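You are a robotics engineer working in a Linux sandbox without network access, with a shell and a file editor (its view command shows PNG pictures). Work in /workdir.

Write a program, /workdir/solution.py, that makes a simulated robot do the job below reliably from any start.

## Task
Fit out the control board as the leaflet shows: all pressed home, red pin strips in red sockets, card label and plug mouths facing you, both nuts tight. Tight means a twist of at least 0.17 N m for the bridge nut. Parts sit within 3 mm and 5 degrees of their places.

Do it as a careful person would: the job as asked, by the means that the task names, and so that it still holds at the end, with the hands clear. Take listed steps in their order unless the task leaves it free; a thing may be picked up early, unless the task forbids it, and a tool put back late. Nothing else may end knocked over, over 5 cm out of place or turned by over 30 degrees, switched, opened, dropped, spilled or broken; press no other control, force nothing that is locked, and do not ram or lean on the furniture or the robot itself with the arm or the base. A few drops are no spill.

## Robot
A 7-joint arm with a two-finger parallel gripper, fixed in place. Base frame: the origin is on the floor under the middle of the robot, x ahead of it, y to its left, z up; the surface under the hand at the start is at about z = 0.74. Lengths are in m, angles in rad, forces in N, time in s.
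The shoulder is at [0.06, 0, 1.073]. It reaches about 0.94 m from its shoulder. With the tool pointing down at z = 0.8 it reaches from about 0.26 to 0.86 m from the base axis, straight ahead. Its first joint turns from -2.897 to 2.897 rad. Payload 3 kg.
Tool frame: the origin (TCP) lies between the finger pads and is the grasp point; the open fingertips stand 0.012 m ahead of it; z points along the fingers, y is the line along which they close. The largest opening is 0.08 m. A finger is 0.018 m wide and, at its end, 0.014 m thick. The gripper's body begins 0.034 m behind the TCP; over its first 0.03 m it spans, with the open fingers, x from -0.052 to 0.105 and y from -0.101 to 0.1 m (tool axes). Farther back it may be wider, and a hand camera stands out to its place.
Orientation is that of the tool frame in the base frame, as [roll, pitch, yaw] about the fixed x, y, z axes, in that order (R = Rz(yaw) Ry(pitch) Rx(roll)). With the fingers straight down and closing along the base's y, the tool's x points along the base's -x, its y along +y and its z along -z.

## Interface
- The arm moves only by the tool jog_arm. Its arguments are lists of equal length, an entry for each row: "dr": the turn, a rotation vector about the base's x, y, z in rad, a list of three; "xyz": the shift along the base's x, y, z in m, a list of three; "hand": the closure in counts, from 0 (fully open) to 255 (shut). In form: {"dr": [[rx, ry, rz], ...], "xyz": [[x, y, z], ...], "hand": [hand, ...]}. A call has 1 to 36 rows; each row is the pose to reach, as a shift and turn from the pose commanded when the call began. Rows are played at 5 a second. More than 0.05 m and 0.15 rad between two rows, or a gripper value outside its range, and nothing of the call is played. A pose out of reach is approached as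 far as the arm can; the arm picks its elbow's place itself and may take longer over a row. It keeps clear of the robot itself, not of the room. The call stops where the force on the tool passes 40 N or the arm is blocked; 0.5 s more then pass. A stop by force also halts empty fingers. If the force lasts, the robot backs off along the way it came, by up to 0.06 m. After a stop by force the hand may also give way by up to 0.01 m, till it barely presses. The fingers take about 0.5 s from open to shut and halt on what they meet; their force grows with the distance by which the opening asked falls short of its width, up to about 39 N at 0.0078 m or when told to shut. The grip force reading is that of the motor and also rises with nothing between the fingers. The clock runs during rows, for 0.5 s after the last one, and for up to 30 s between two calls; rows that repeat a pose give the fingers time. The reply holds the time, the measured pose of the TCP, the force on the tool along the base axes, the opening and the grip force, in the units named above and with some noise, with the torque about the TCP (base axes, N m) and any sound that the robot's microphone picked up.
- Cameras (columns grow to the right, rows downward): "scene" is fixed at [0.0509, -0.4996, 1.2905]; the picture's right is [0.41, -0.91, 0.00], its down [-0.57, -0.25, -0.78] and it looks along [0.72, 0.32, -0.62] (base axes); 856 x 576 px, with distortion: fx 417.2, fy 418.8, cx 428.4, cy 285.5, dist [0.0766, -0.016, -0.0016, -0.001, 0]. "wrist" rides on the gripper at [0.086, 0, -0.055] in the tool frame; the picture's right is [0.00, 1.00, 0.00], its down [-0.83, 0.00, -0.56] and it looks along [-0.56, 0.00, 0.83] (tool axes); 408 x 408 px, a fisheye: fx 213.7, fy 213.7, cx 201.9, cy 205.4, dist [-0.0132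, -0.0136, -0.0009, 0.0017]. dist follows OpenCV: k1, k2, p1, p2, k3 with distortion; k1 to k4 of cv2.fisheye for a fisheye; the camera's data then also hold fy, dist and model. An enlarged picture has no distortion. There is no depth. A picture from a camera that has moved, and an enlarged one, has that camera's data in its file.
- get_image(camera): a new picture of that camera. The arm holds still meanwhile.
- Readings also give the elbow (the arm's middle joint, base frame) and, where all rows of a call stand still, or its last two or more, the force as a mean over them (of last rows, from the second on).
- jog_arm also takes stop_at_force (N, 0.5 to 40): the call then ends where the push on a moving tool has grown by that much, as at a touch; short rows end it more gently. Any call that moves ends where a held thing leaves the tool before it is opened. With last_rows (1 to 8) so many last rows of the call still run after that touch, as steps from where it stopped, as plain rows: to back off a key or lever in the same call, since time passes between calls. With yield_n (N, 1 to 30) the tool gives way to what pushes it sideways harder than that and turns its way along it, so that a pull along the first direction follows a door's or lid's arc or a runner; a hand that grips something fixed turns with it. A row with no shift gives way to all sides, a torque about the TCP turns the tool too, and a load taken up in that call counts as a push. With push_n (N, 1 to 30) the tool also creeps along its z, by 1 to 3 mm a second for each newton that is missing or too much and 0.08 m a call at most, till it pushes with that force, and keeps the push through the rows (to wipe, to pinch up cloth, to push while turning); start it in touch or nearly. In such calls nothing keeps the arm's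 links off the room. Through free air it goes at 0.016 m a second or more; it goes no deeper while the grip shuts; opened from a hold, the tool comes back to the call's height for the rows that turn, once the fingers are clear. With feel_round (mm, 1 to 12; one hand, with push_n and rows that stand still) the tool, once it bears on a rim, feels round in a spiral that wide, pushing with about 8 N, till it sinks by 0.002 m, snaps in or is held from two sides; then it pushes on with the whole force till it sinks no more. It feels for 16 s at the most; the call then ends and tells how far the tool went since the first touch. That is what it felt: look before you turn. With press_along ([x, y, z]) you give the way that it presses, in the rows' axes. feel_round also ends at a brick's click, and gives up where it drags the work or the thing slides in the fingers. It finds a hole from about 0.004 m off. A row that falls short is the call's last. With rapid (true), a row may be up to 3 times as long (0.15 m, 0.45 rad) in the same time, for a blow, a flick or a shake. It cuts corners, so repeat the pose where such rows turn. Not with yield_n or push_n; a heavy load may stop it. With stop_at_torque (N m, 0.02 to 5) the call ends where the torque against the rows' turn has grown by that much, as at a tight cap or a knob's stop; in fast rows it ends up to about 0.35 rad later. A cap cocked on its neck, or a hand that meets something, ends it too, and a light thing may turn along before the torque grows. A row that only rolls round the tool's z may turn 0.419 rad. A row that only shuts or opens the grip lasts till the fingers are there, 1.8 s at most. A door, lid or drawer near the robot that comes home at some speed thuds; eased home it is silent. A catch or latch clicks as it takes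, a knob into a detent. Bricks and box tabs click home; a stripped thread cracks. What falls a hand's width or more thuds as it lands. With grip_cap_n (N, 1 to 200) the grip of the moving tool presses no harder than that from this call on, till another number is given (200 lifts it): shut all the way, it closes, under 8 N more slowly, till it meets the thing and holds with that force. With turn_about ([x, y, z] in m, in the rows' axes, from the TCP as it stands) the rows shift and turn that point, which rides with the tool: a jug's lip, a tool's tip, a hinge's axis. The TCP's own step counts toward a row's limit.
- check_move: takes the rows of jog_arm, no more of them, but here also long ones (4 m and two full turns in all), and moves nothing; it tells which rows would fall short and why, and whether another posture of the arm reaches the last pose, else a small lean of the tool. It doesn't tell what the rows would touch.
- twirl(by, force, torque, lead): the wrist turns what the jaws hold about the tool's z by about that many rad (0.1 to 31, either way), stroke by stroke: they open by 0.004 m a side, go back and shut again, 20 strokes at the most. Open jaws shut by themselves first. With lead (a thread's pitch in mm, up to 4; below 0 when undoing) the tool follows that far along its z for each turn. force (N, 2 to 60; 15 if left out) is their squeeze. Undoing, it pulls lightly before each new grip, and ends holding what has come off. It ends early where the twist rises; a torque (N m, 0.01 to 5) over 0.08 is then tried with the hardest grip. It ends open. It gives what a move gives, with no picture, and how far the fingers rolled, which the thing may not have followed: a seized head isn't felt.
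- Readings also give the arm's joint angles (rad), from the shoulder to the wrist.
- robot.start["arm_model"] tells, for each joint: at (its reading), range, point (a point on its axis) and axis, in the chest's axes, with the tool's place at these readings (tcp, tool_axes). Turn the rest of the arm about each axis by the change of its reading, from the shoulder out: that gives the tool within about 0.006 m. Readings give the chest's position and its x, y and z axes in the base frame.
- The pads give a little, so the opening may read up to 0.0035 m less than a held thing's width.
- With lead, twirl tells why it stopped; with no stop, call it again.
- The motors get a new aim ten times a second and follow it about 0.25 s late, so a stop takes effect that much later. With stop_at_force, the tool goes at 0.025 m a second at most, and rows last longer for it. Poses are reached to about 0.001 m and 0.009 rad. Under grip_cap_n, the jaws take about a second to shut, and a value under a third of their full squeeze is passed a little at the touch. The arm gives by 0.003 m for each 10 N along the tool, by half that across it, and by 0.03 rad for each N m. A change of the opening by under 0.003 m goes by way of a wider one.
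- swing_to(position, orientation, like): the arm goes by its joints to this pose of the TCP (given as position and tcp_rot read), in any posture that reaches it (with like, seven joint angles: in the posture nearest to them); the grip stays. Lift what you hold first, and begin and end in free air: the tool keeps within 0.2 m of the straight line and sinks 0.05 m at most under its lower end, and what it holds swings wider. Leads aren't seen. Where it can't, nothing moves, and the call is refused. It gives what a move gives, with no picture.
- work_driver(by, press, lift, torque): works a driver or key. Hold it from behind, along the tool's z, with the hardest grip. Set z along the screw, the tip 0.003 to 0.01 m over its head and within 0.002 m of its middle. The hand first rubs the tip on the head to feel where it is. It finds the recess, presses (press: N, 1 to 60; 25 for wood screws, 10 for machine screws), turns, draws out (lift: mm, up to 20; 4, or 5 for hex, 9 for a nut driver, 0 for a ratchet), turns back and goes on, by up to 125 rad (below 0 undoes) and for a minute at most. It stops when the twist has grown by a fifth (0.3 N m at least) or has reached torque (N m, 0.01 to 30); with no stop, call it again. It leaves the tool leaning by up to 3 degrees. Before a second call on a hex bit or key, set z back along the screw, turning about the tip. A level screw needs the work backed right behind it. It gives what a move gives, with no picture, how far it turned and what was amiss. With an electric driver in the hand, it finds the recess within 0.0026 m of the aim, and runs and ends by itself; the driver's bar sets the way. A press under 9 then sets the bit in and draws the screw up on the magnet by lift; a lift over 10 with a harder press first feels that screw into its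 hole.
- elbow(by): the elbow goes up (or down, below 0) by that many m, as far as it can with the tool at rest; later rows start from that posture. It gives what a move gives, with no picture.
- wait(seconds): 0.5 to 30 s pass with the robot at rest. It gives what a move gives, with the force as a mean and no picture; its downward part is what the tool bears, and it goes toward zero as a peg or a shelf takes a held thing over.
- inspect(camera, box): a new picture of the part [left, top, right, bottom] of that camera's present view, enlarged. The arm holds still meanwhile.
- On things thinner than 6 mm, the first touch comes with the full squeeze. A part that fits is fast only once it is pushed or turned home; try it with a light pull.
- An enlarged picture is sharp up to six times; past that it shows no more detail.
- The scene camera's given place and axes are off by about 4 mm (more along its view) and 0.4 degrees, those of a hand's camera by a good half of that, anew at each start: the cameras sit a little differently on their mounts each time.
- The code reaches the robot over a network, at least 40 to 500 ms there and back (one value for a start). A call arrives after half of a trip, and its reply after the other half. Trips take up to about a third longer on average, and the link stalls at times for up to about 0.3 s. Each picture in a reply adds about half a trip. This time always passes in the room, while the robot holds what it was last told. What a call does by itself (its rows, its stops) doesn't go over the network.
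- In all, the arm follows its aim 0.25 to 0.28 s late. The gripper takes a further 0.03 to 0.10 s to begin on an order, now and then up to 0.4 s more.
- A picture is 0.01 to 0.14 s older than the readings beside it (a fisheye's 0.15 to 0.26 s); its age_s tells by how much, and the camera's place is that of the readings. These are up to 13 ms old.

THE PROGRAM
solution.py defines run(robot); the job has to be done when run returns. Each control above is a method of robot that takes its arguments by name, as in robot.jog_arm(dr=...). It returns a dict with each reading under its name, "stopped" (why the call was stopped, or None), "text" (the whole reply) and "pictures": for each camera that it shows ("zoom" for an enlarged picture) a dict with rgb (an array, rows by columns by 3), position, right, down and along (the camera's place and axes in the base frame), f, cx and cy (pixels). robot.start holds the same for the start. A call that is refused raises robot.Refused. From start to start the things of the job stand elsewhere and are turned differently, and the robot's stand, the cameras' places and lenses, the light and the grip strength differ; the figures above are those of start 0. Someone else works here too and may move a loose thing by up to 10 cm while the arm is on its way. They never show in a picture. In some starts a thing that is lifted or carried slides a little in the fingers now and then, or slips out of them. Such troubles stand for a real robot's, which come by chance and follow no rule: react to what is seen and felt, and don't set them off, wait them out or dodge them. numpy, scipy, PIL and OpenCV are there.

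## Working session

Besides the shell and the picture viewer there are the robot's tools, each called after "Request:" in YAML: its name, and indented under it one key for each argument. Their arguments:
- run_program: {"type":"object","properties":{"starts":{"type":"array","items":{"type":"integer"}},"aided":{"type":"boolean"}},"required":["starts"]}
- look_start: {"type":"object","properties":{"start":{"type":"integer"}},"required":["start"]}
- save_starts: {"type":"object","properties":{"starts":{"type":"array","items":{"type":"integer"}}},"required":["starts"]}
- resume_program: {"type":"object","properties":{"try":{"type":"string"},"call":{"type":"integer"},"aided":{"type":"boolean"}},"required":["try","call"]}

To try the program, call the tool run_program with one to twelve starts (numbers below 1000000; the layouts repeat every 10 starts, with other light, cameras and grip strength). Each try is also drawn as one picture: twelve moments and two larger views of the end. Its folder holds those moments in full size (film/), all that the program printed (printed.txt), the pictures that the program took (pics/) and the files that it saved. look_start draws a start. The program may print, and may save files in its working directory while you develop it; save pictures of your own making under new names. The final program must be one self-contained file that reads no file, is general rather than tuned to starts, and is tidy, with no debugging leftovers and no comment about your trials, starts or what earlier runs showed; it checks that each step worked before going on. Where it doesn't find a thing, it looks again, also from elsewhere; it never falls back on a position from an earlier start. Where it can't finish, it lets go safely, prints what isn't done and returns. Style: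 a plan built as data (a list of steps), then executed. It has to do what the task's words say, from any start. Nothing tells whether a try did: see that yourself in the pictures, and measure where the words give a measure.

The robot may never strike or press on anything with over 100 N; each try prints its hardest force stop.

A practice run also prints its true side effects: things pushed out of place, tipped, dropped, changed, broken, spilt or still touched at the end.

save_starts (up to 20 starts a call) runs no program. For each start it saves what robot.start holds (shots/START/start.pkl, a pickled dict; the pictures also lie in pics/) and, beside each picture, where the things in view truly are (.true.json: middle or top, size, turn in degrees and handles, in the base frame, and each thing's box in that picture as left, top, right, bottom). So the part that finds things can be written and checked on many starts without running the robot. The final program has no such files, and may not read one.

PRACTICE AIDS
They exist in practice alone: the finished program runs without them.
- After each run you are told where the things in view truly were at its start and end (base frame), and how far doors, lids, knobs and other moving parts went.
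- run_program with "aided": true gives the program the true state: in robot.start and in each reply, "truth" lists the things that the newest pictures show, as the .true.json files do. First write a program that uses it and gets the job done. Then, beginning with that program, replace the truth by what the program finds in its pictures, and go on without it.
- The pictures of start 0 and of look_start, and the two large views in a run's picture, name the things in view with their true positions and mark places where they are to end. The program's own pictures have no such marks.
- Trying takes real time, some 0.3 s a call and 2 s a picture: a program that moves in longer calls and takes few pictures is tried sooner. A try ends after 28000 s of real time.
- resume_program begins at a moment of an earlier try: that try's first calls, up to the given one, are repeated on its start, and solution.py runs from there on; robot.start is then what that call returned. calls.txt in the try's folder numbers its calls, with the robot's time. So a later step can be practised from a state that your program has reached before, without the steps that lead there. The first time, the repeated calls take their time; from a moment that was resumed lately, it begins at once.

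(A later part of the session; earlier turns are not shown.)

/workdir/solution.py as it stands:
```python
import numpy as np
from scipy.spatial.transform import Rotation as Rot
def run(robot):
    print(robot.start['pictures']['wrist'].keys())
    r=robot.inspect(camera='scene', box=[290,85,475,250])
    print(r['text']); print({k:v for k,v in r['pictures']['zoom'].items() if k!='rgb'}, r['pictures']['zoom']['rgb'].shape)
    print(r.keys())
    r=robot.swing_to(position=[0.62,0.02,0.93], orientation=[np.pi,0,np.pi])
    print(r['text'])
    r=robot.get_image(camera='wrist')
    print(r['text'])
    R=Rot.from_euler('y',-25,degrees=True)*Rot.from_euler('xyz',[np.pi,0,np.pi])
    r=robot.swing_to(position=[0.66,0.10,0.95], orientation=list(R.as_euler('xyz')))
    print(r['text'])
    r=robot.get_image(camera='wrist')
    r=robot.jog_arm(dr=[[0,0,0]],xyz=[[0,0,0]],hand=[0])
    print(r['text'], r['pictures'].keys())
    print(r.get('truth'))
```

```bash
cd /workdir; ls -R runs/002_start0; cut -c1-700 runs/002_start0/printed.txt; cat runs/002_start0/calls.txt
```

```text
runs/002_start0:
calls.txt
film
film.png
pics
printed.txt
solution.py

runs/002_start0/film:
00_0s.png
01_0s.png
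02_0s.png
03_6s.png
04_6s.png
05_6s.png
06_6s.png
07_6s.png
08_6s.png
09_6s.png
10_6s.png
11_6s.png

runs/002_start0/pics:
000_scene.json
000_scene.png
000_wrist.json
000_wrist.png
001_zoom.json
001_zoom.png
003_wrist.json
003_wrist.png
005_wrist.json
005_wrist.png
dict_keys(['position', 'right', 'down', 'along', 'f', 'cx', 'cy', 'fy', 'dist', 'model', 'age_s', 'rgb'])
3.57 times; it has an f, cx and cy of its own
{'position': array([ 0.0509, -0.4996,  1.2905]), 'right': array([ 0.4078, -0.9131,  0.    ]), 'down': array([-0.567 , -0.2533, -0.7838]), 'along': array([ 0.7157,  0.3196, -0.621 ]), 'f': 1489.6, 'cx': 589.4, 'cy': 699.6, 'age_s': 0.112} (575, 856, 3)
dict_keys(['stopped', 'text', '3.57 times; it has an f, cx and cy of its own', 'truth', 'pictures'])
clock: 2.4
position: [0.6206, 0.0198, 0.93]
tcp_rot: [-3.14, -0.002, 3.138]
ft_force: [0.6, 0.5, -0.4]
moment: [0.01, 0.02, -0.05]
opening: 0.0798
gripper_force: 0.1
joint angles: [0.08, 0.227, -0.045, 2.168, 0.012, 0.749, 0.03]
elbow: [0.2132, 0.0056, 1.3602]
chest position: [0.0001, 0.0, 1.0731]
chest axes: [[1.0, -0.0002, -0.0001], [0.0002, 1.0, 0.0], [0.0001, 0.0, 1.0]]
taken
clock: 4.4
position: [0.6601, 0.1004, 0.9503]
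tcp_rot: [3.142, 0.437, 3.138]
ft_force: [-0.5, 0.0, 1.5]
moment: [0.01, 0.0, -0.02]
opening: 0.0798
gripper_force: 0.0
joint angles: [0.307, 0.222, -0.152, 2.288, -0.183, 0.208, 0.342]
elbow: [0.2073, 0.034, 1.3644]
chest position: [-0.0, 0.0, 1.0731]
chest axes: [[1.0, 0.0001, 0.0], [-0.0001, 1.0, 0.0], [0.0, 0.0, 1.0]]
clock: 5.8
position: [0.66, 0.1004, 0.9498]
tcp_rot: [3.14, 0.437, 3.138]
ft_force: [0.6, -0.3, 0.1]
mean force: [0.02, 0.12, 0.09]
moment: [-0.02, -0.02, -0.01]
opening: 0.0798
gripper_force: 0.1
joint angles: [0.307, 0.223, -0.152, 2.288, -0.183, 0.204, 0.34]
elbow: [0.2073, 0.034, 1.3644]
joints allow a turn about the tool's z of: [2.618, -4.712]
chest position: [-0.0, 0.0, 1.0731]
chest axes: [[1.0, 0.0, 0.0], [0.0, 1.0, 0.0], [0.0, 0.0, 1.0]] dict_keys([])
[{'name': 'control board', 'centre': [0.656, 0.012, 0.77], 'size': [0.25, 0.156, 0.06], 'yaw': -86.0, 'tilt': 0, 'foot_top_z': [0.74, 0.8]}, {'name': 'fan bridge', 'centre': [0.581, 0.283, 0.761], 'size': [0.232, 0.044, 0.014], 'yaw': -90.0, 'tilt': 0, 'foot_top_z': [0.754, 0.768]}, {'name': 'blue stepper driver', 'centre': [0.41, 0.199, 0.751], 'size': [0.02, 0.016, 0.022], 'yaw': -41.0, 'tilt': 0, 'foot_top_z': [0.74, 0.762]}, {'name': 'blue stepper driver', 'centre': [0.881, 0.336, 0.751], 'size': [0.02, 0.016, 0.022], 'yaw': 78.0, 'tilt': 0, 'foot_top_z': [0.74, 0.762]}, {'name': 'blue stepper driver', 'centre': [0.473, 0.019, 0.751], 'size': [0.02, 0.016, 0.022], 'yaw': 152.0, 'tilt': 0
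1 0.2 s inspect
2 2.4 s swing_to
3 2.6 s get_image
4 4.4 s swing_to
5 4.7 s get_image
6 5.8 s jog_arm
```

View /workdir/runs/002_start0/film.png

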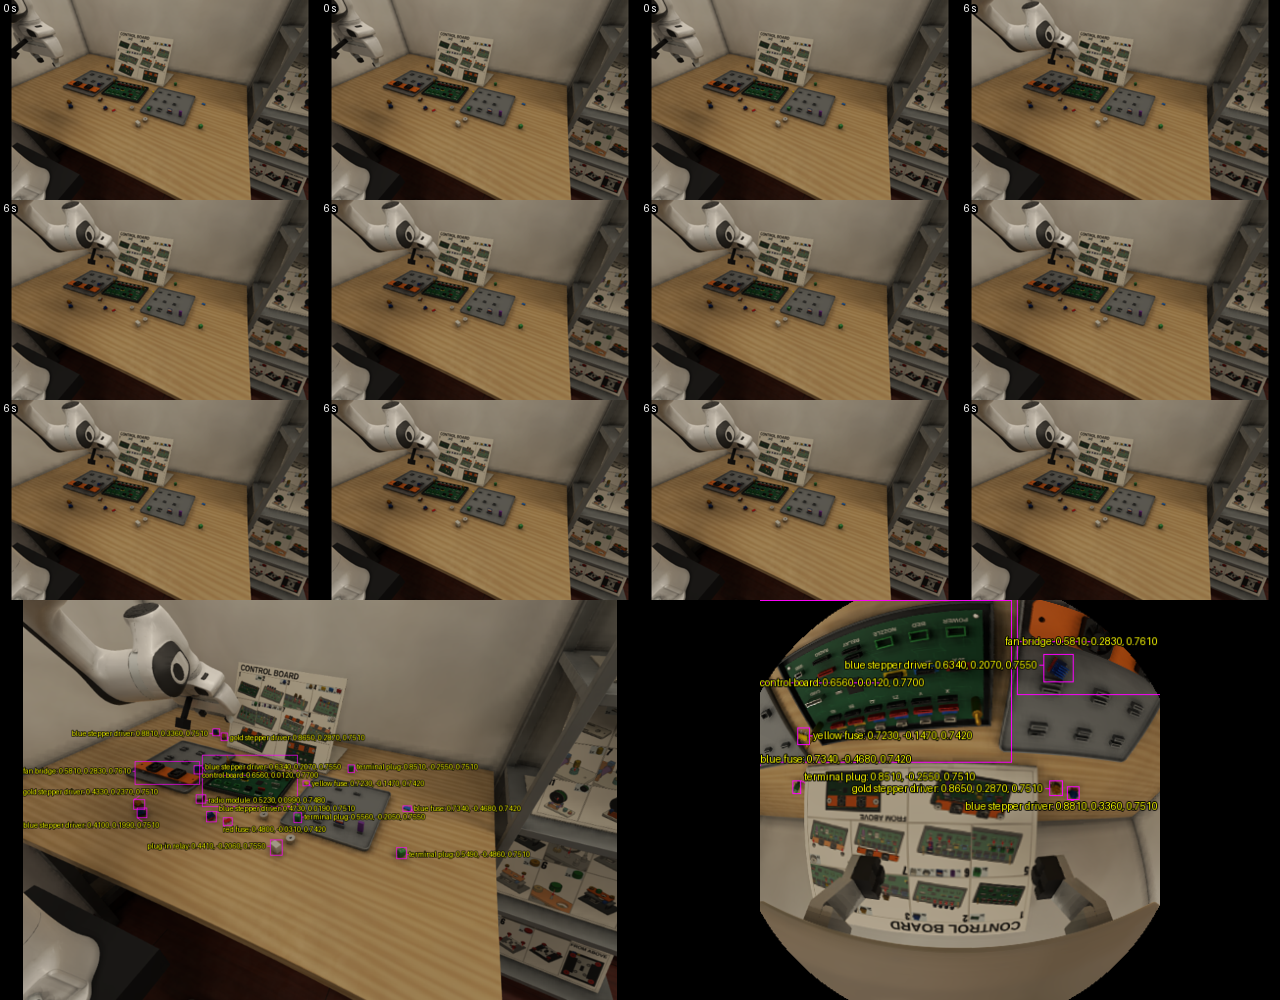

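View /workdir/runs/002_start0/pics/001_zoom.png

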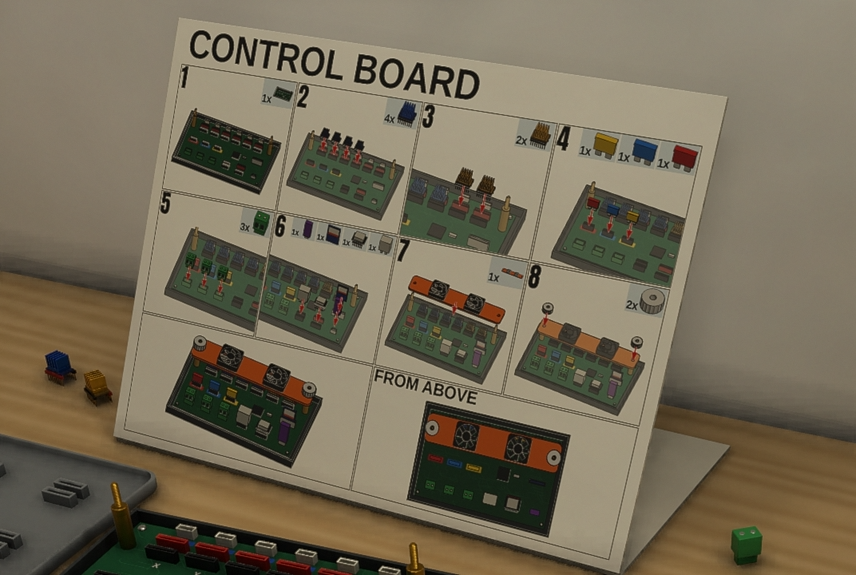

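```bash
cd /workdir; cat > lib0.py <<'EOF'
import numpy as np, cv2
from scipy.spatial.transform import Rotation as Rot
from PIL import Image
CAM_P=np.array([0.086,0,-0.055])
CAM_R=np.array([[0,1,0],[-0.8275,0,-0.5614],[-0.5614,0,0.8275]]).T
def Rdown(yaw=0,pitch=0):
    return (Rot.from_euler('z',yaw,degrees=True)*Rot.from_euler('y',pitch,degrees=True)*Rot.from_euler('xyz',[np.pi,0,np.pi])).as_matrix()
def proj(pic,P):
    P=np.atleast_2d(P)-pic['position']
    c=np.stack([P@pic['right'],P@pic['down'],P@pic['along']],1)
    r=np.hypot(c[:,0],c[:,1]); th=np.arctan2(r,c[:,2]); k=pic['dist']
    td=th*(1+k[0]*th**2+k[1]*th**4+k[2]*th**6+k[3]*th**8)
    return np.stack([pic['cx']+pic['f']*td*c[:,0]/(r+1e-12),pic['cy']+pic['fy']*td*c[:,1]/(r+1e-12)],1)
class X:
    def __init__(s,robot):
        s.r=robot; s.w=robot.start['pictures']['wrist']; s.last=robot.start
        R=Rot.from_euler('xyz',robot.start['tcp_rot']).as_matrix()
        s.cp=R.T@(s.w['position']-np.array(robot.start['position']))
        s.cR=R.T@np.stack([s.w['right'],s.w['down'],s.w['along']],1)
    def swing(s,p,R):
        s.last=s.r.swing_to(position=list(map(float,p)),orientation=list(Rot.from_matrix(R).as_euler('xyz'))); return s.last
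    def camto(s,target,dist,R):
        c=np.array(target)-dist*(R@s.cR[:,2]); return s.swing(c-R@s.cp,R)
    def zoom(s,P,half,name=None):
        R=Rot.from_euler('xyz',s.last['tcp_rot']).as_matrix()
        A=R@s.cR
        pic=dict(s.w,position=np.array(s.last['position'])+R@s.cp,right=A[:,0],down=A[:,1],along=A[:,2])
        u,v=proj(pic,P)[0]
        r=s.r.inspect(camera='wrist',box=[float(u-half),float(v-half),float(u+half),float(v+half)])
        z=r['pictures']['zoom']
        print(name,u,v,r['text'],{k:v for k,v in z.items() if k!='rgb'},z['rgb'].shape)
        if name: Image.fromarray(z['rgb']).save(name+'.png')
        return z
EOF
cat lib0.py > solution.py; cat >> solution.py <<'EOF'
def run(robot):
    x=X(robot)
    R=Rdown(0,-35)
    x.swing([0.64,0.02,0.93],R)
    robot.get_image(camera='wrist')
    for i,y in enumerate([0.13,0.06,-0.01,-0.08]):
        for j,(xx,z) in enumerate([(0.89,0.92),(0.865,0.86),(0.84,0.79)]):
            x.zoom([xx,y,z],34,f'L{i}{j}')
    R=Rdown(0,25)
    x.camto([0.656,0.012,0.75],0.25,R)
    robot.get_image(camera='wrist')
    x.zoom([0.656,0.012,0.75],110,'B')
    for i,y in enumerate([0.09,0.012,-0.066]):
        for j,xx in enumerate([0.62,0.69]):
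            x.zoom([xx,y,0.75],38,f'B{i}{j}')
EOF
```

```text
(no output)
```

Request:
run_program:
  starts: [0]

```text
start 0: the program ran to its end; ended at 16 s after 23 calls; force stops 0; side effects: none; picture: runs/003_start0/film.png
truly, at the start (base frame, m): control board middle [0.656, 0.012, 0.77], turned -86.0 degrees; fan bridge middle [0.581, 0.283, 0.761], turned -90.0 degrees; blue stepper driver middle [0.41, 0.199, 0.751], turned -41.0 degrees; blue stepper driver middle [0.881, 0.336, 0.751], turned 78.0 degrees; blue stepper driver middle [0.473, 0.019, 0.751], turned 152.0 degrees; blue stepper driver middle [0.634, 0.207, 0.755], turned 162.0 degrees; gold stepper driver middle [0.433, 0.237, 0.751], turned 89.0 degrees; gold stepper driver middle [0.865, 0.287, 0.751], turned -120.0 degrees; red fuse middle [0.48, -0.031, 0.742], turned 152.0 degrees; blue fuse middle [0.734, -0.468, 0.742], turned -102.0 degrees; yellow fuse middle [0.723, -0.147, 0.742], turned 52.0 degrees; terminal plug middle [0.549, -0.486, 0.751], turned 134.0 degrees; terminal plug middle [0.851, -0.255, 0.751], turned 130.0 degrees; terminal plug middle [0.556, -0.205, 0.755], turned 89.0 degrees; plug-in relay middle [0.441, -0.206, 0.755], turned 69.0 degrees; radio module middle [0.523, 0.099, 0.748], turned -159.0 degrees
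truly, at the end (base frame, m): control board middle [0.656, 0.012, 0.77], turned -86.0 degrees; fan bridge middle [0.581, 0.283, 0.761], turned -90.0 degrees; blue stepper driver middle [0.41, 0.199, 0.751], turned -41.0 degrees; blue stepper driver middle [0.881, 0.336, 0.751], turned 78.0 degrees; blue stepper driver middle [0.473, 0.019, 0.751], turned 152.0 degrees; blue stepper driver middle [0.634, 0.207, 0.755], turned 162.0 degrees; gold stepper driver middle [0.433, 0.237, 0.751], turned 89.0 degrees; gold stepper driver middle [0.865, 0.287, 0.751], turned -120.0 degrees; red fuse middle [0.48, -0.031, 0.742], turned 152.0 degrees; blue fuse middle [0.734, -0.468, 0.742], turned -102.0 degrees; yellow fuse middle [0.723, -0.147, 0.742], turned 52.0 degrees; terminal plug middle [0.549, -0.486, 0.751], turned 134.0 degrees; terminal plug middle [0.851, -0.255, 0.751], turned 130.0 degrees; terminal plug middle [0.556, -0.205, 0.755], turned 89.0 degrees; plug-in relay middle [0.441, -0.206, 0.755], turned 69.0 degrees; radio module middle [0.523, 0.099, 0.748], turned -159.0 degrees
42]), 'down': array([0.3588, 0.0028, 0.9334]), 'along': array([ 0.9334, -0.0043, -0.3588]), 'f': 1130.4, 'cx': 555.8, 'cy': 276.7, 'age_s': 0.178} (408, 408, 3)
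B 201.9441190143645 205.6688783750806 1.49 times; it has an f, cx and cy of its own {'position': array([0.6149, 0.0128, 0.9965]), 'right': array([ 0.0051,  1.    , -0.0011]), 'down': array([ 0.9869, -0.0049,  0.1614]), 'along': array([ 0.1614, -0.002 , -0.9869]), 'f': 318.3, 'cx': 203.8, 'cy': 203.1, 'age_s': 0.181} (408, 408, 3)
B00 267.4365481798311 175.4139392382653 4.53 times; it has an f, cx and cy of its own {'position': array([0.6149, 0.0128, 0.9965]), 'right': array([ 0.0052,  1.    , -0.0011]), 'down': array([ 0.9869, -0.005 ,  0.1615]), 'along': array([ 0.1615, -0.002 , -0.9869]), 'f': 968.2, 'cx': -125.7, 'cy': 359.2, 'age_s': 0.207} (408, 408, 3)
B01 265.0981414224548 232.42698553575866 4.59 times; it has an f, cx and cy of its own {'position': array([0.6149, 0.0128, 0.9965]), 'right': array([ 0.0051,  1.    , -0.0011]), 'down': array([ 0.9869, -0.0049,  0.1615]), 'along': array([ 0.1615, -0.002 , -0.9869]), 'f': 981.2, 'cx': -116.4, 'cy': 62.8, 'age_s': 0.196} (408, 408, 3)
B10 201.7642391298428 174.7811064677195 5.11 times; it has an f, cx and cy of its own {'position': array([0.6149, 0.0128, 0.9965]), 'right': array([ 0.0051,  1.    , -0.0011]), 'down': array([ 0.9869, -0.0049,  0.1616]), 'along': array([ 0.1616, -0.0019, -0.9869]), 'f': 1092.6, 'cx': 204.2, 'cy': 369.0, 'age_s': 0.195} (408, 408, 3)
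B11 202.10611722214753 233.5773226714956 5.13 times; it has an f, cx and cy of its own {'position': array([0.6149, 0.0128, 0.9965]), 'right': array([ 0.0051,  1.    , -0.0011]), 'down': array([ 0.9869, -0.0049,  0.1615]), 'along': array([ 0.1615, -0.002 , -0.9869]), 'f': 1096.3, 'cx': 202.8, 'cy': 51.4, 'age_s': 0.201} (408, 408, 3)
B20 136.256210789852 176.1644780312048 4.53 times; it has an f, cx and cy of its own {'position': array([0.6149, 0.0128, 0.9965]), 'right': array([ 0.0052,  1.    , -0.0011]), 'down': array([ 0.9869, -0.0049,  0.1615]), 'along': array([ 0.1615, -0.002 , -0.9869]), 'f': 968.2, 'cx': 533.3, 'cy': 355.3, 'age_s': 0.177} (408, 408, 3)
B21 139.2408681367184 233.01931485597242 4.59 times; it has an f, cx and cy of its own {'position': array([0.6149, 0.0128, 0.9965]), 'right': array([ 0.0052,  1.    , -0.0011]), 'down': array([ 0.9869, -0.0049,  0.1615]), 'along': array([ 0.1615, -0.002 , -0.9869]), 'f': 981.2, 'cx': 521.6, 'cy': 59.8, 'age_s': 0.199} (408, 408, 3)
```

```bash
cd /workdir; cat > mont.py <<'EOF'
import sys
from PIL import Image, ImageDraw
def mont(files,out,cols,rot=0,scale=1,label=True):
    ims=[Image.open(f).convert('RGB') for f in files]
    if rot: ims=[i.rotate(rot) for i in ims]
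    if scale!=1: ims=[i.resize((int(i.width*scale),int(i.height*scale)),Image.LANCZOS) for i in ims]
    w=max(i.width for i in ims);h=max(i.height for i in ims)
    W=Image.new('RGB',(w*cols,h*((len(ims)+cols-1)//cols)))
    d=ImageDraw.Draw(W)
    for k,i in enumerate(ims):
        W.paste(i,((k%cols)*w,(k//cols)*h))
        if label: d.text(((k%cols)*w+2,(k//cols)*h+2),files[k].split('/')[-1],fill=(255,255,0))
    W.save(out)
if __name__=='__main__':
    mont(sys.argv[5:],sys.argv[1],int(sys.argv[2]),int(sys.argv[3]),float(sys.argv[4]))
EOF
d=runs/003_start0; ls $d; python3 mont.py /tmp/a.png 4 180 1 $(for j in 0 1 2; do for i in 0 1 2 3; do echo $d/L$i$j.png; done; done); python3 mont.py /tmp/b.png 3 180 1.3 $(for j in 1 0; do for i in 0 1 2; do echo $d/B$i$j.png; done; done)
```

```text
B.png
B00.png
B01.png
B10.png
B11.png
B20.png
B21.png
L00.png
L01.png
L02.png
L10.png
L11.png
L12.png
L20.png
L21.png
L22.png
L30.png
L31.png
L32.png
calls.txt
film
film.png
pics
printed.txt
solution.py
```

View /tmp/a.png

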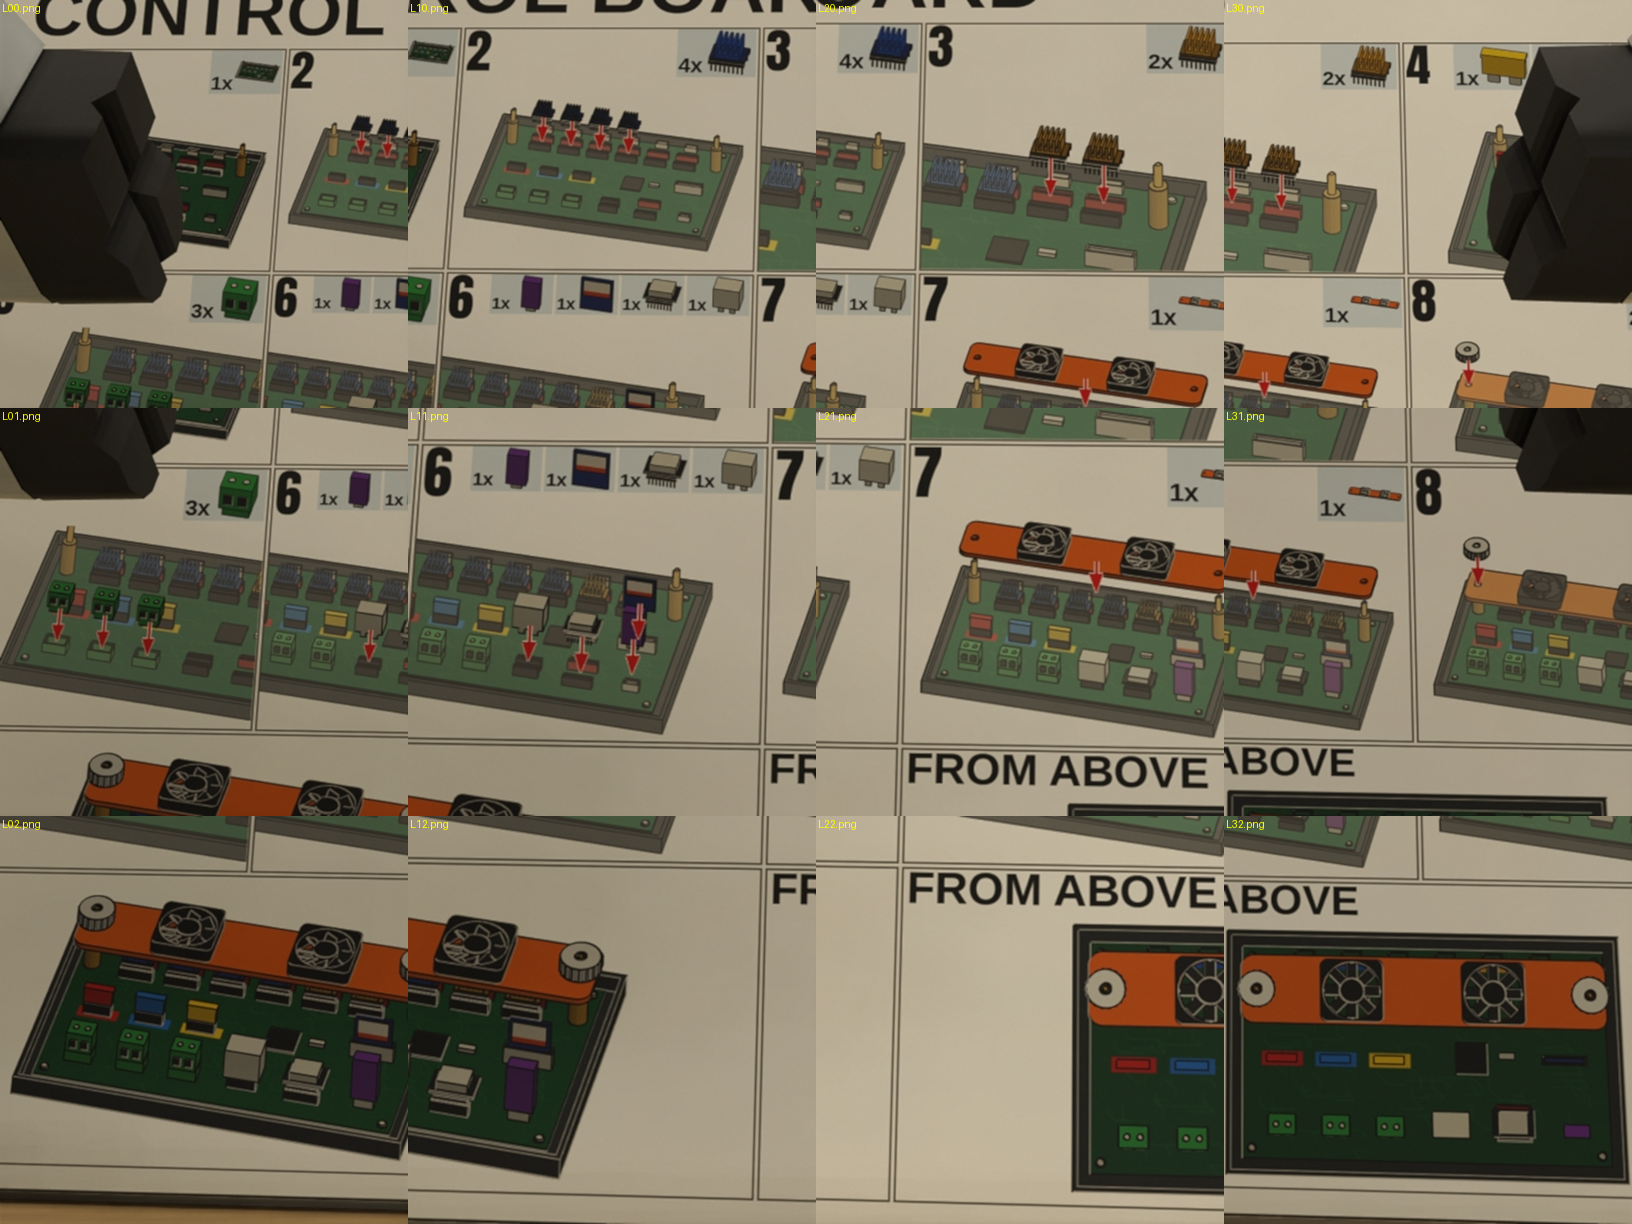

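View /tmp/b.png

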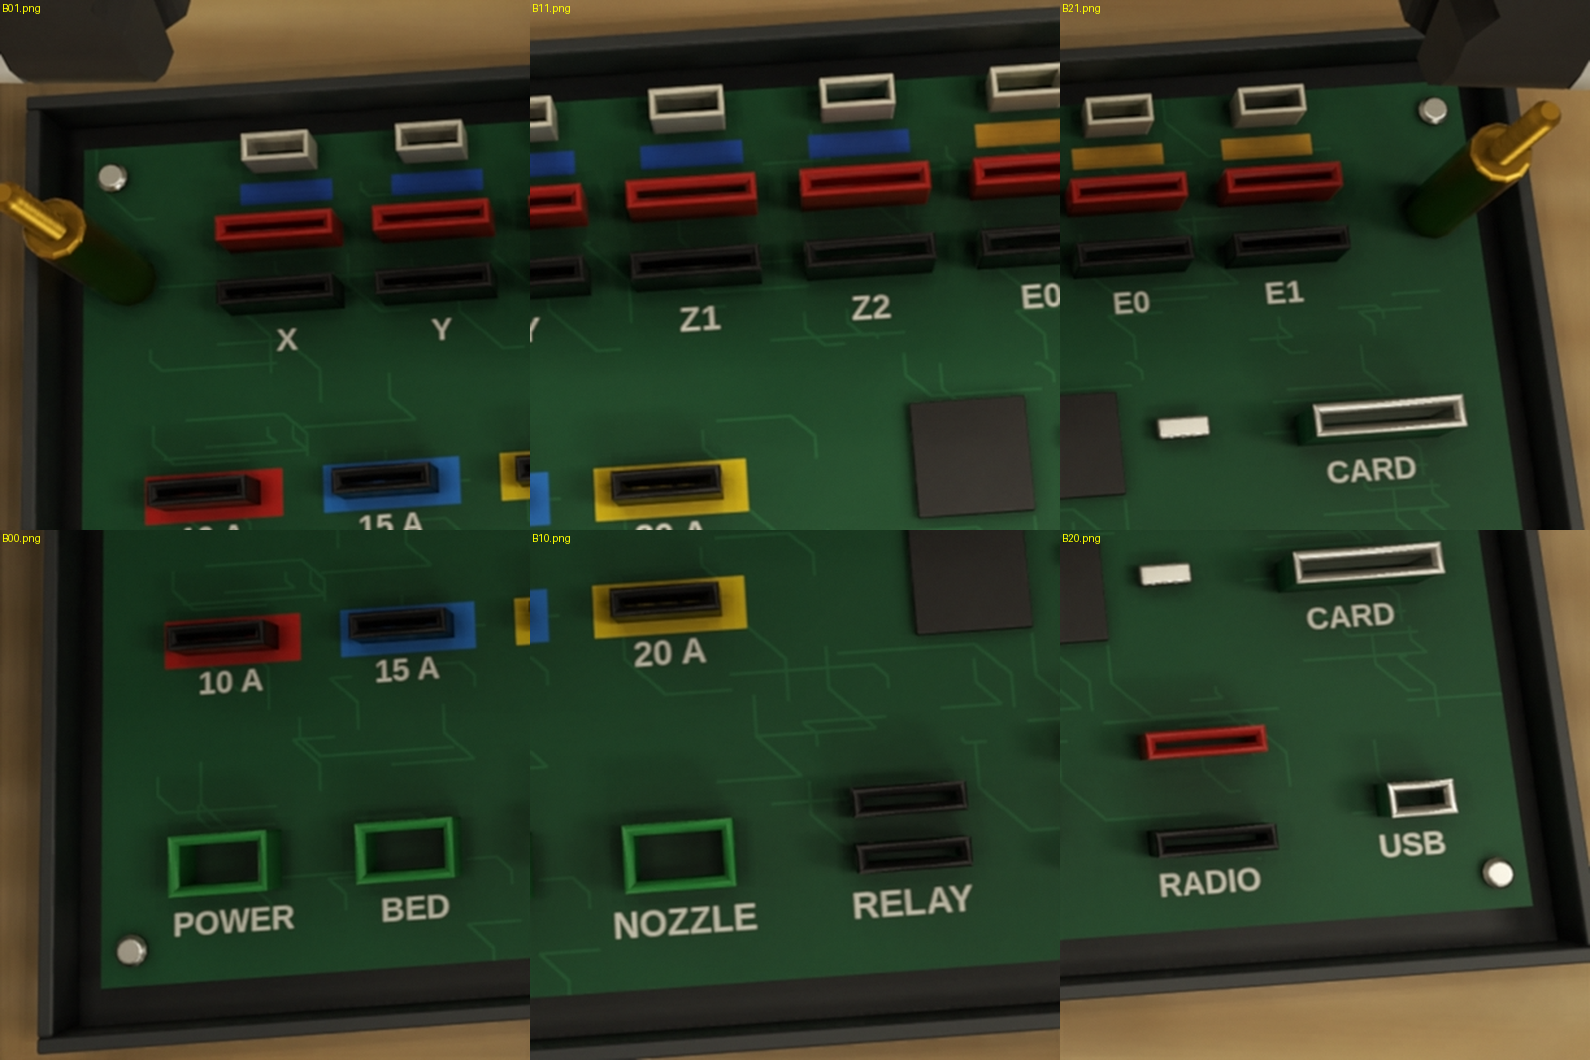

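View /tmp/m1.png

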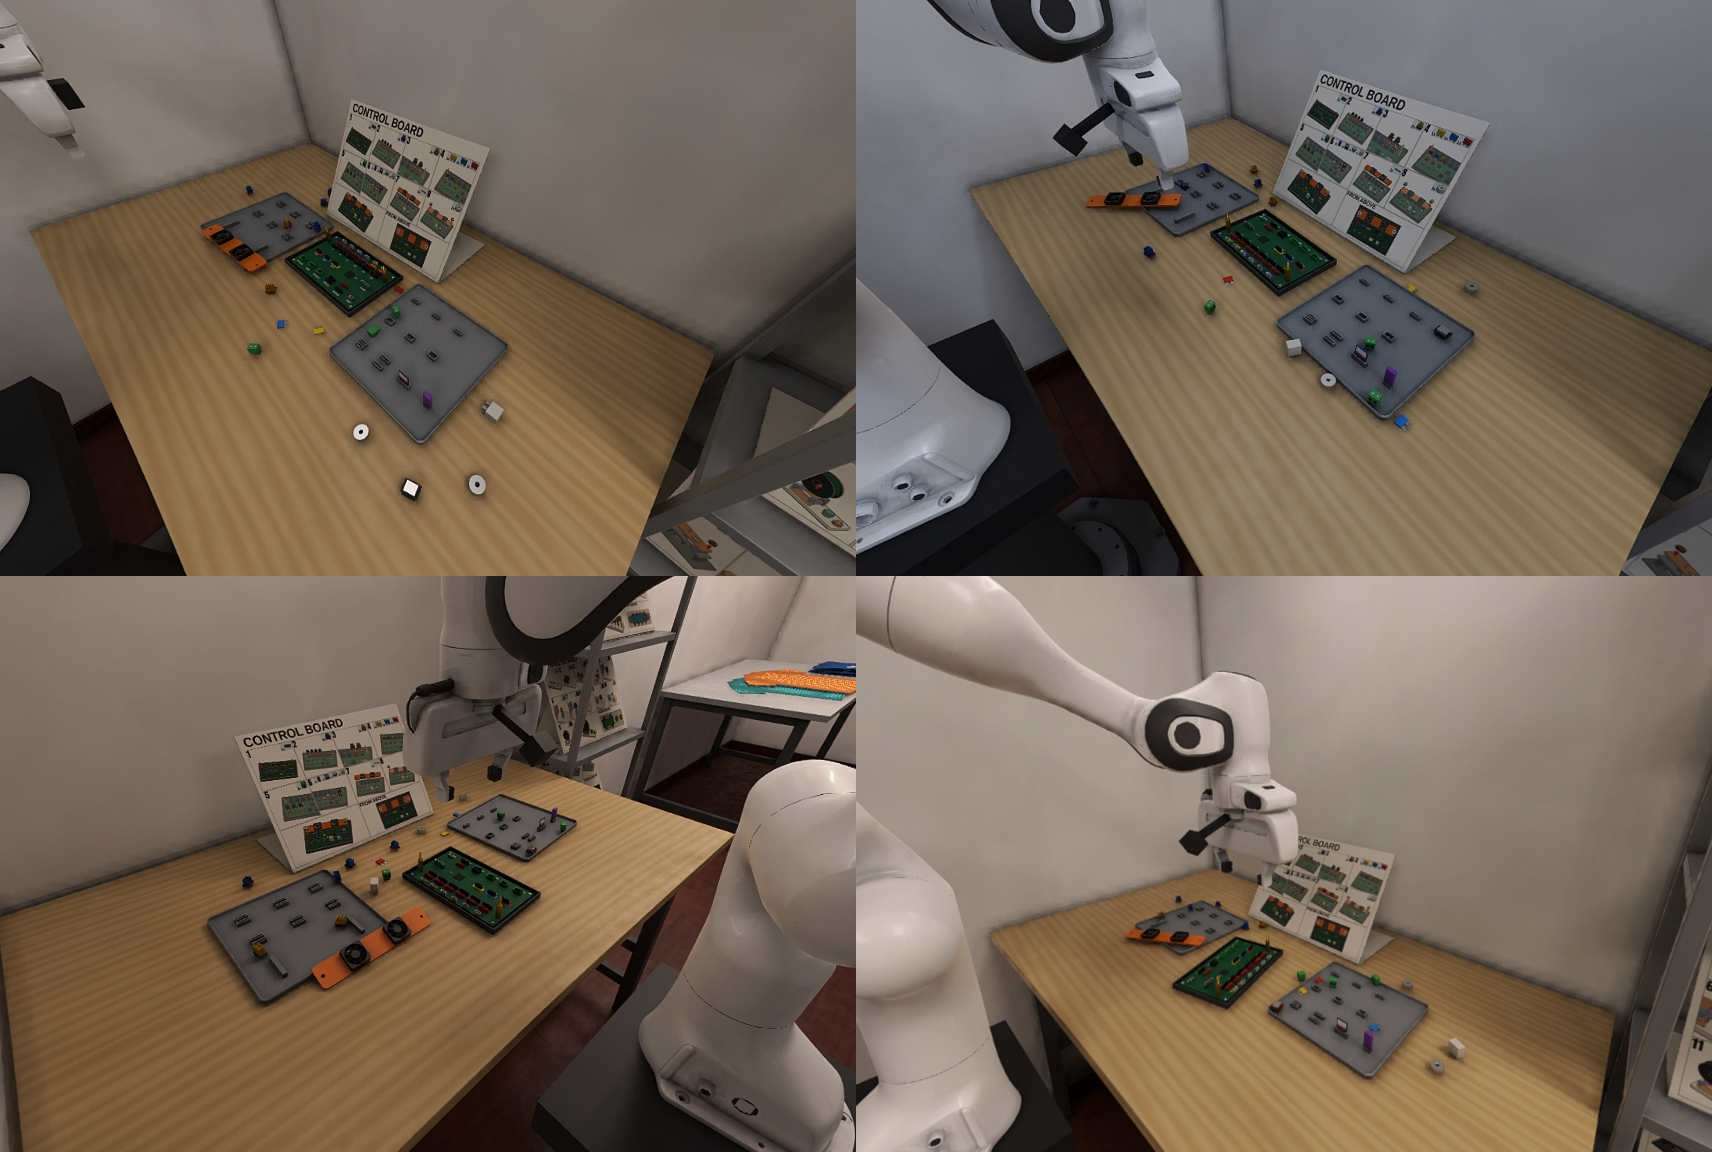

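View /tmp/m2.png

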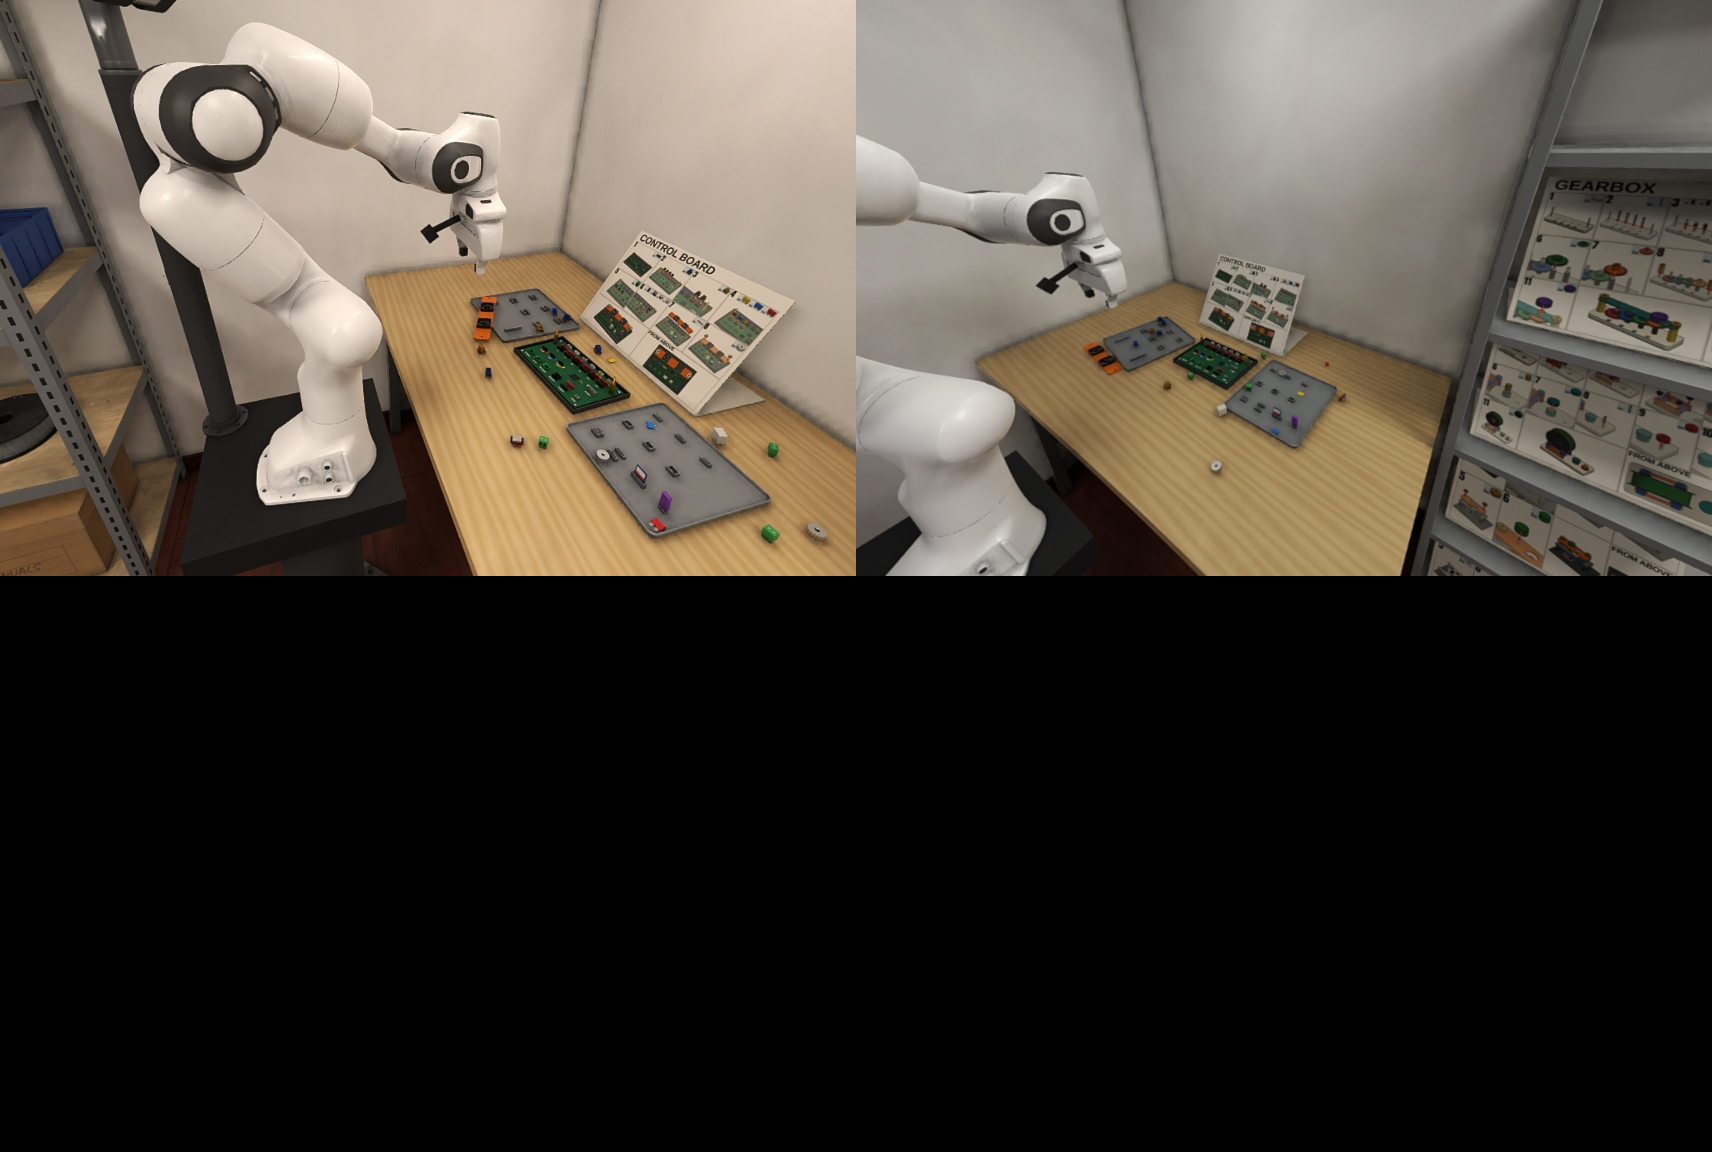

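```bash
cd /workdir; cat lib0.py > solution.py; cat >> solution.py <<'EOF'
def run(robot):
    x=X(robot)
    P={'blue':[0.473,0.019,0.751],'gold':[0.433,0.237,0.751],'fuse':[0.48,-0.031,0.742],'plug':[0.556,-0.205,0.755],'relay':[0.441,-0.206,0.755],'radio':[0.523,0.099,0.748]}
    for n,p in P.items():
        for k,(yaw,pitch,d) in enumerate([(0,34,0.17),(0,-20,0.16),(90,-20,0.16),(-90,-20,0.16)]):
            R=Rdown(yaw,pitch)
            if pitch<0:
                # target a bit toward the camera's side, below the fingers
                x.swing(np.array(p)+[0,0,0.075]+Rot.from_euler('z',yaw,degrees=True).apply([-0.02,0,0]),R)
            else: x.camto(p,d,R)
            x.zoom(p,33,f'{n}{k}')
    x.swing([0.55,-0.3,0.95],Rdown(0,20))
    robot.get_image(camera='wrist')
    x.zoom([0.65,-0.27,0.745],110,'tray')
EOF
```

```text
(no output)
```

Request:
run_program:
  starts: [0]

```text
start 0: the program crashed; ended at 58 s after 30 calls; force stops 3, the hardest at 53 N; side effects: none; picture: runs/004_start0/film.png
truly, at the start (base frame, m): control board middle [0.656, 0.012, 0.77], turned -86.0 degrees; fan bridge middle [0.581, 0.283, 0.761], turned -90.0 degrees; blue stepper driver middle [0.41, 0.199, 0.751], turned -41.0 degrees; blue stepper driver middle [0.881, 0.336, 0.751], turned 78.0 degrees; blue stepper driver middle [0.473, 0.019, 0.751], turned 152.0 degrees; blue stepper driver middle [0.634, 0.207, 0.755], turned 162.0 degrees; gold stepper driver middle [0.433, 0.237, 0.751], turned 89.0 degrees; gold stepper driver middle [0.865, 0.287, 0.751], turned -120.0 degrees; red fuse middle [0.48, -0.031, 0.742], turned 152.0 degrees; blue fuse middle [0.734, -0.468, 0.742], turned -102.0 degrees; yellow fuse middle [0.723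, -0.147, 0.742], turned 52.0 degrees; terminal plug middle [0.549, -0.486, 0.751], turned 134.0 degrees; terminal plug middle [0.851, -0.255, 0.751], turned 130.0 degrees; terminal plug middle [0.556, -0.205, 0.755], turned 89.0 degrees; plug-in relay middle [0.441, -0.206, 0.755], turned 69.0 degrees; radio module middle [0.523, 0.099, 0.748], turned -159.0 degrees
truly, at the end (base frame, m): control board middle [0.66, 0.011, 0.77], turned -86.0 degrees; fan bridge middle [0.581, 0.283, 0.761], turned -90.0 degrees; blue stepper driver middle [0.41, 0.199, 0.751], turned -41.0 degrees; blue stepper driver middle [0.505, 0.011, 0.751], turned -178.0 degrees; blue stepper driver middle [0.634, 0.207, 0.755], turned 162.0 degrees; gold stepper driver middle [0.433, 0.237, 0.751], turned 89.0 degrees; red fuse middle [0.48, -0.031, 0.742], turned 152.0 degrees; blue fuse middle [0.734, -0.468, 0.742], turned -102.0 degrees; yellow fuse middle [0.723, -0.147, 0.742], turned 52.0 degrees; terminal plug middle [0.549, -0.486, 0.751], turned 134.0 degrees; terminal plug middle [0.851, -0.255, 0.751], turned 130.0 degrees; terminal plug middle [0.556, -0.205, 0.755], turned 89.0 degrees; plug-in relay middle [0.441, -0.206, 0.755], turned 69.0 degrees; radio module middle [0.542, 0.067, 0.748], turned -127.0 degrees; memory card middle [0.582, -0.317, 0.76], turned -90.0 degrees; memory stick middle [0.581, -0.375, 0.764], turned -90.0 degrees
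    ]), 'f': 1298.5, 'cx': 205.4, 'cy': 206.2, 'age_s': 0.198} (408, 408, 3)
fuse1 201.97378500742846 191.5516442677901 6.03 times; it has an f, cx and cy of its own {'position': array([ 0.361 , -0.0303,  0.8394]), 'right': array([0.0034, 1.    , 0.0016]), 'down': array([ 0.5835, -0.0032,  0.8122]), 'along': array([ 0.8122, -0.0018, -0.5835]), 'f': 1288.3, 'cx': 203.0, 'cy': 289.7, 'age_s': 0.205} (408, 408, 3)
fuse2 202.10010811644202 191.17499933137006 6.02 times; it has an f, cx and cy of its own {'position': array([ 0.4806, -0.1495,  0.8404]), 'right': array([-1.0e+00,  4.0e-04,  2.8e-03]), 'down': array([0.0025, 0.5845, 0.8114]), 'along': array([-0.0013,  0.8114, -0.5845]), 'f': 1285.8, 'cx': 202.6, 'cy': 292.4, 'age_s': 0.183} (408, 408, 3)
fuse3 201.71423204583766 191.06922499355517 6.02 times; it has an f, cx and cy of its own {'position': array([0.4806, 0.0885, 0.8403]), 'right': array([ 1.    , -0.0019, -0.0036]), 'down': array([ 0.0019, -0.5847,  0.8113]), 'along': array([-0.0036, -0.8113, -0.5847]), 'f': 1285.8, 'cx': 205.0, 'cy': 292.8, 'age_s': 0.182} (408, 408, 3)
plug0 122.7541912742259 325.275025810012 3.25 times; it has an f, cx and cy of its own {'position': array([0.4989, 0.0578, 0.8319]), 'right': array([ 0.7187,  0.615 , -0.3245]), 'down': array([ 0.6858, -0.55  ,  0.4766]), 'along': array([ 0.1146, -0.565 , -0.8171]), 'f': 694.8, 'cx': 546.2, 'cy': -305.6, 'age_s': 0.204} (408, 408, 3)
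plug1 96.59502631439406 340.40920731863696 2.39 times; it has an f, cx and cy of its own {'position': array([0.4864, 0.0289, 0.8293]), 'right': array([ 0.6498,  0.7399, -0.1746]), 'down': array([ 0.7281, -0.5397,  0.4225]), 'along': array([ 0.2183, -0.4017, -0.8894]), 'f': 510.5, 'cx': 584.8, 'cy': -278.3, 'age_s': 0.187} (408, 408, 3)
Traceback (most recent call last):
  File "solution.py", line 44, in run
    x.zoom(p,33,f'{n}{k}')
    ~~~~~~^^^^^^^^^^^^^^^^
  File "solution.py", line 29, in zoom
    r=s.r.inspect(camera='wrist',box=[float(u-half),float(v-half),float(u+half),float(v+half)])
Refused: -1.536951116775299 is not a number from 0 to 408
```

```bash
cd /workdir; d=$(ls -d runs/* | tail -1); python3 mont.py /tmp/a.png 4 180 1 $d/blue?.png $d/gold?.png $d/fuse?.png;  python3 mont.py /tmp/b.png 4 180 1 $d/plug?.png $d/relay?.png $d/radio?.png
```

```text
Traceback (most recent call last):
  File "/workdir/mont.py", line 15, in <module>
    mont(sys.argv[5:],sys.argv[1],int(sys.argv[2]),int(sys.argv[3]),float(sys.argv[4]))
    ~~~~^^^^^^^^^^^^^^^^^^^^^^^^^^^^^^^^^^^^^^^^^^^^^^^^^^^^^^^^^^^^^^^^^^^^^^^^^^^^^^^
  File "/workdir/mont.py", line 4, in mont
    ims=[Image.open(f).convert('RGB') for f in files]
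         ~~~~~~~~~~^^^
    fp = builtins.open(filename, "rb")
FileNotFoundError: [Errno 2] No such file or directory: 'runs/004_start0/relay?.png'
```

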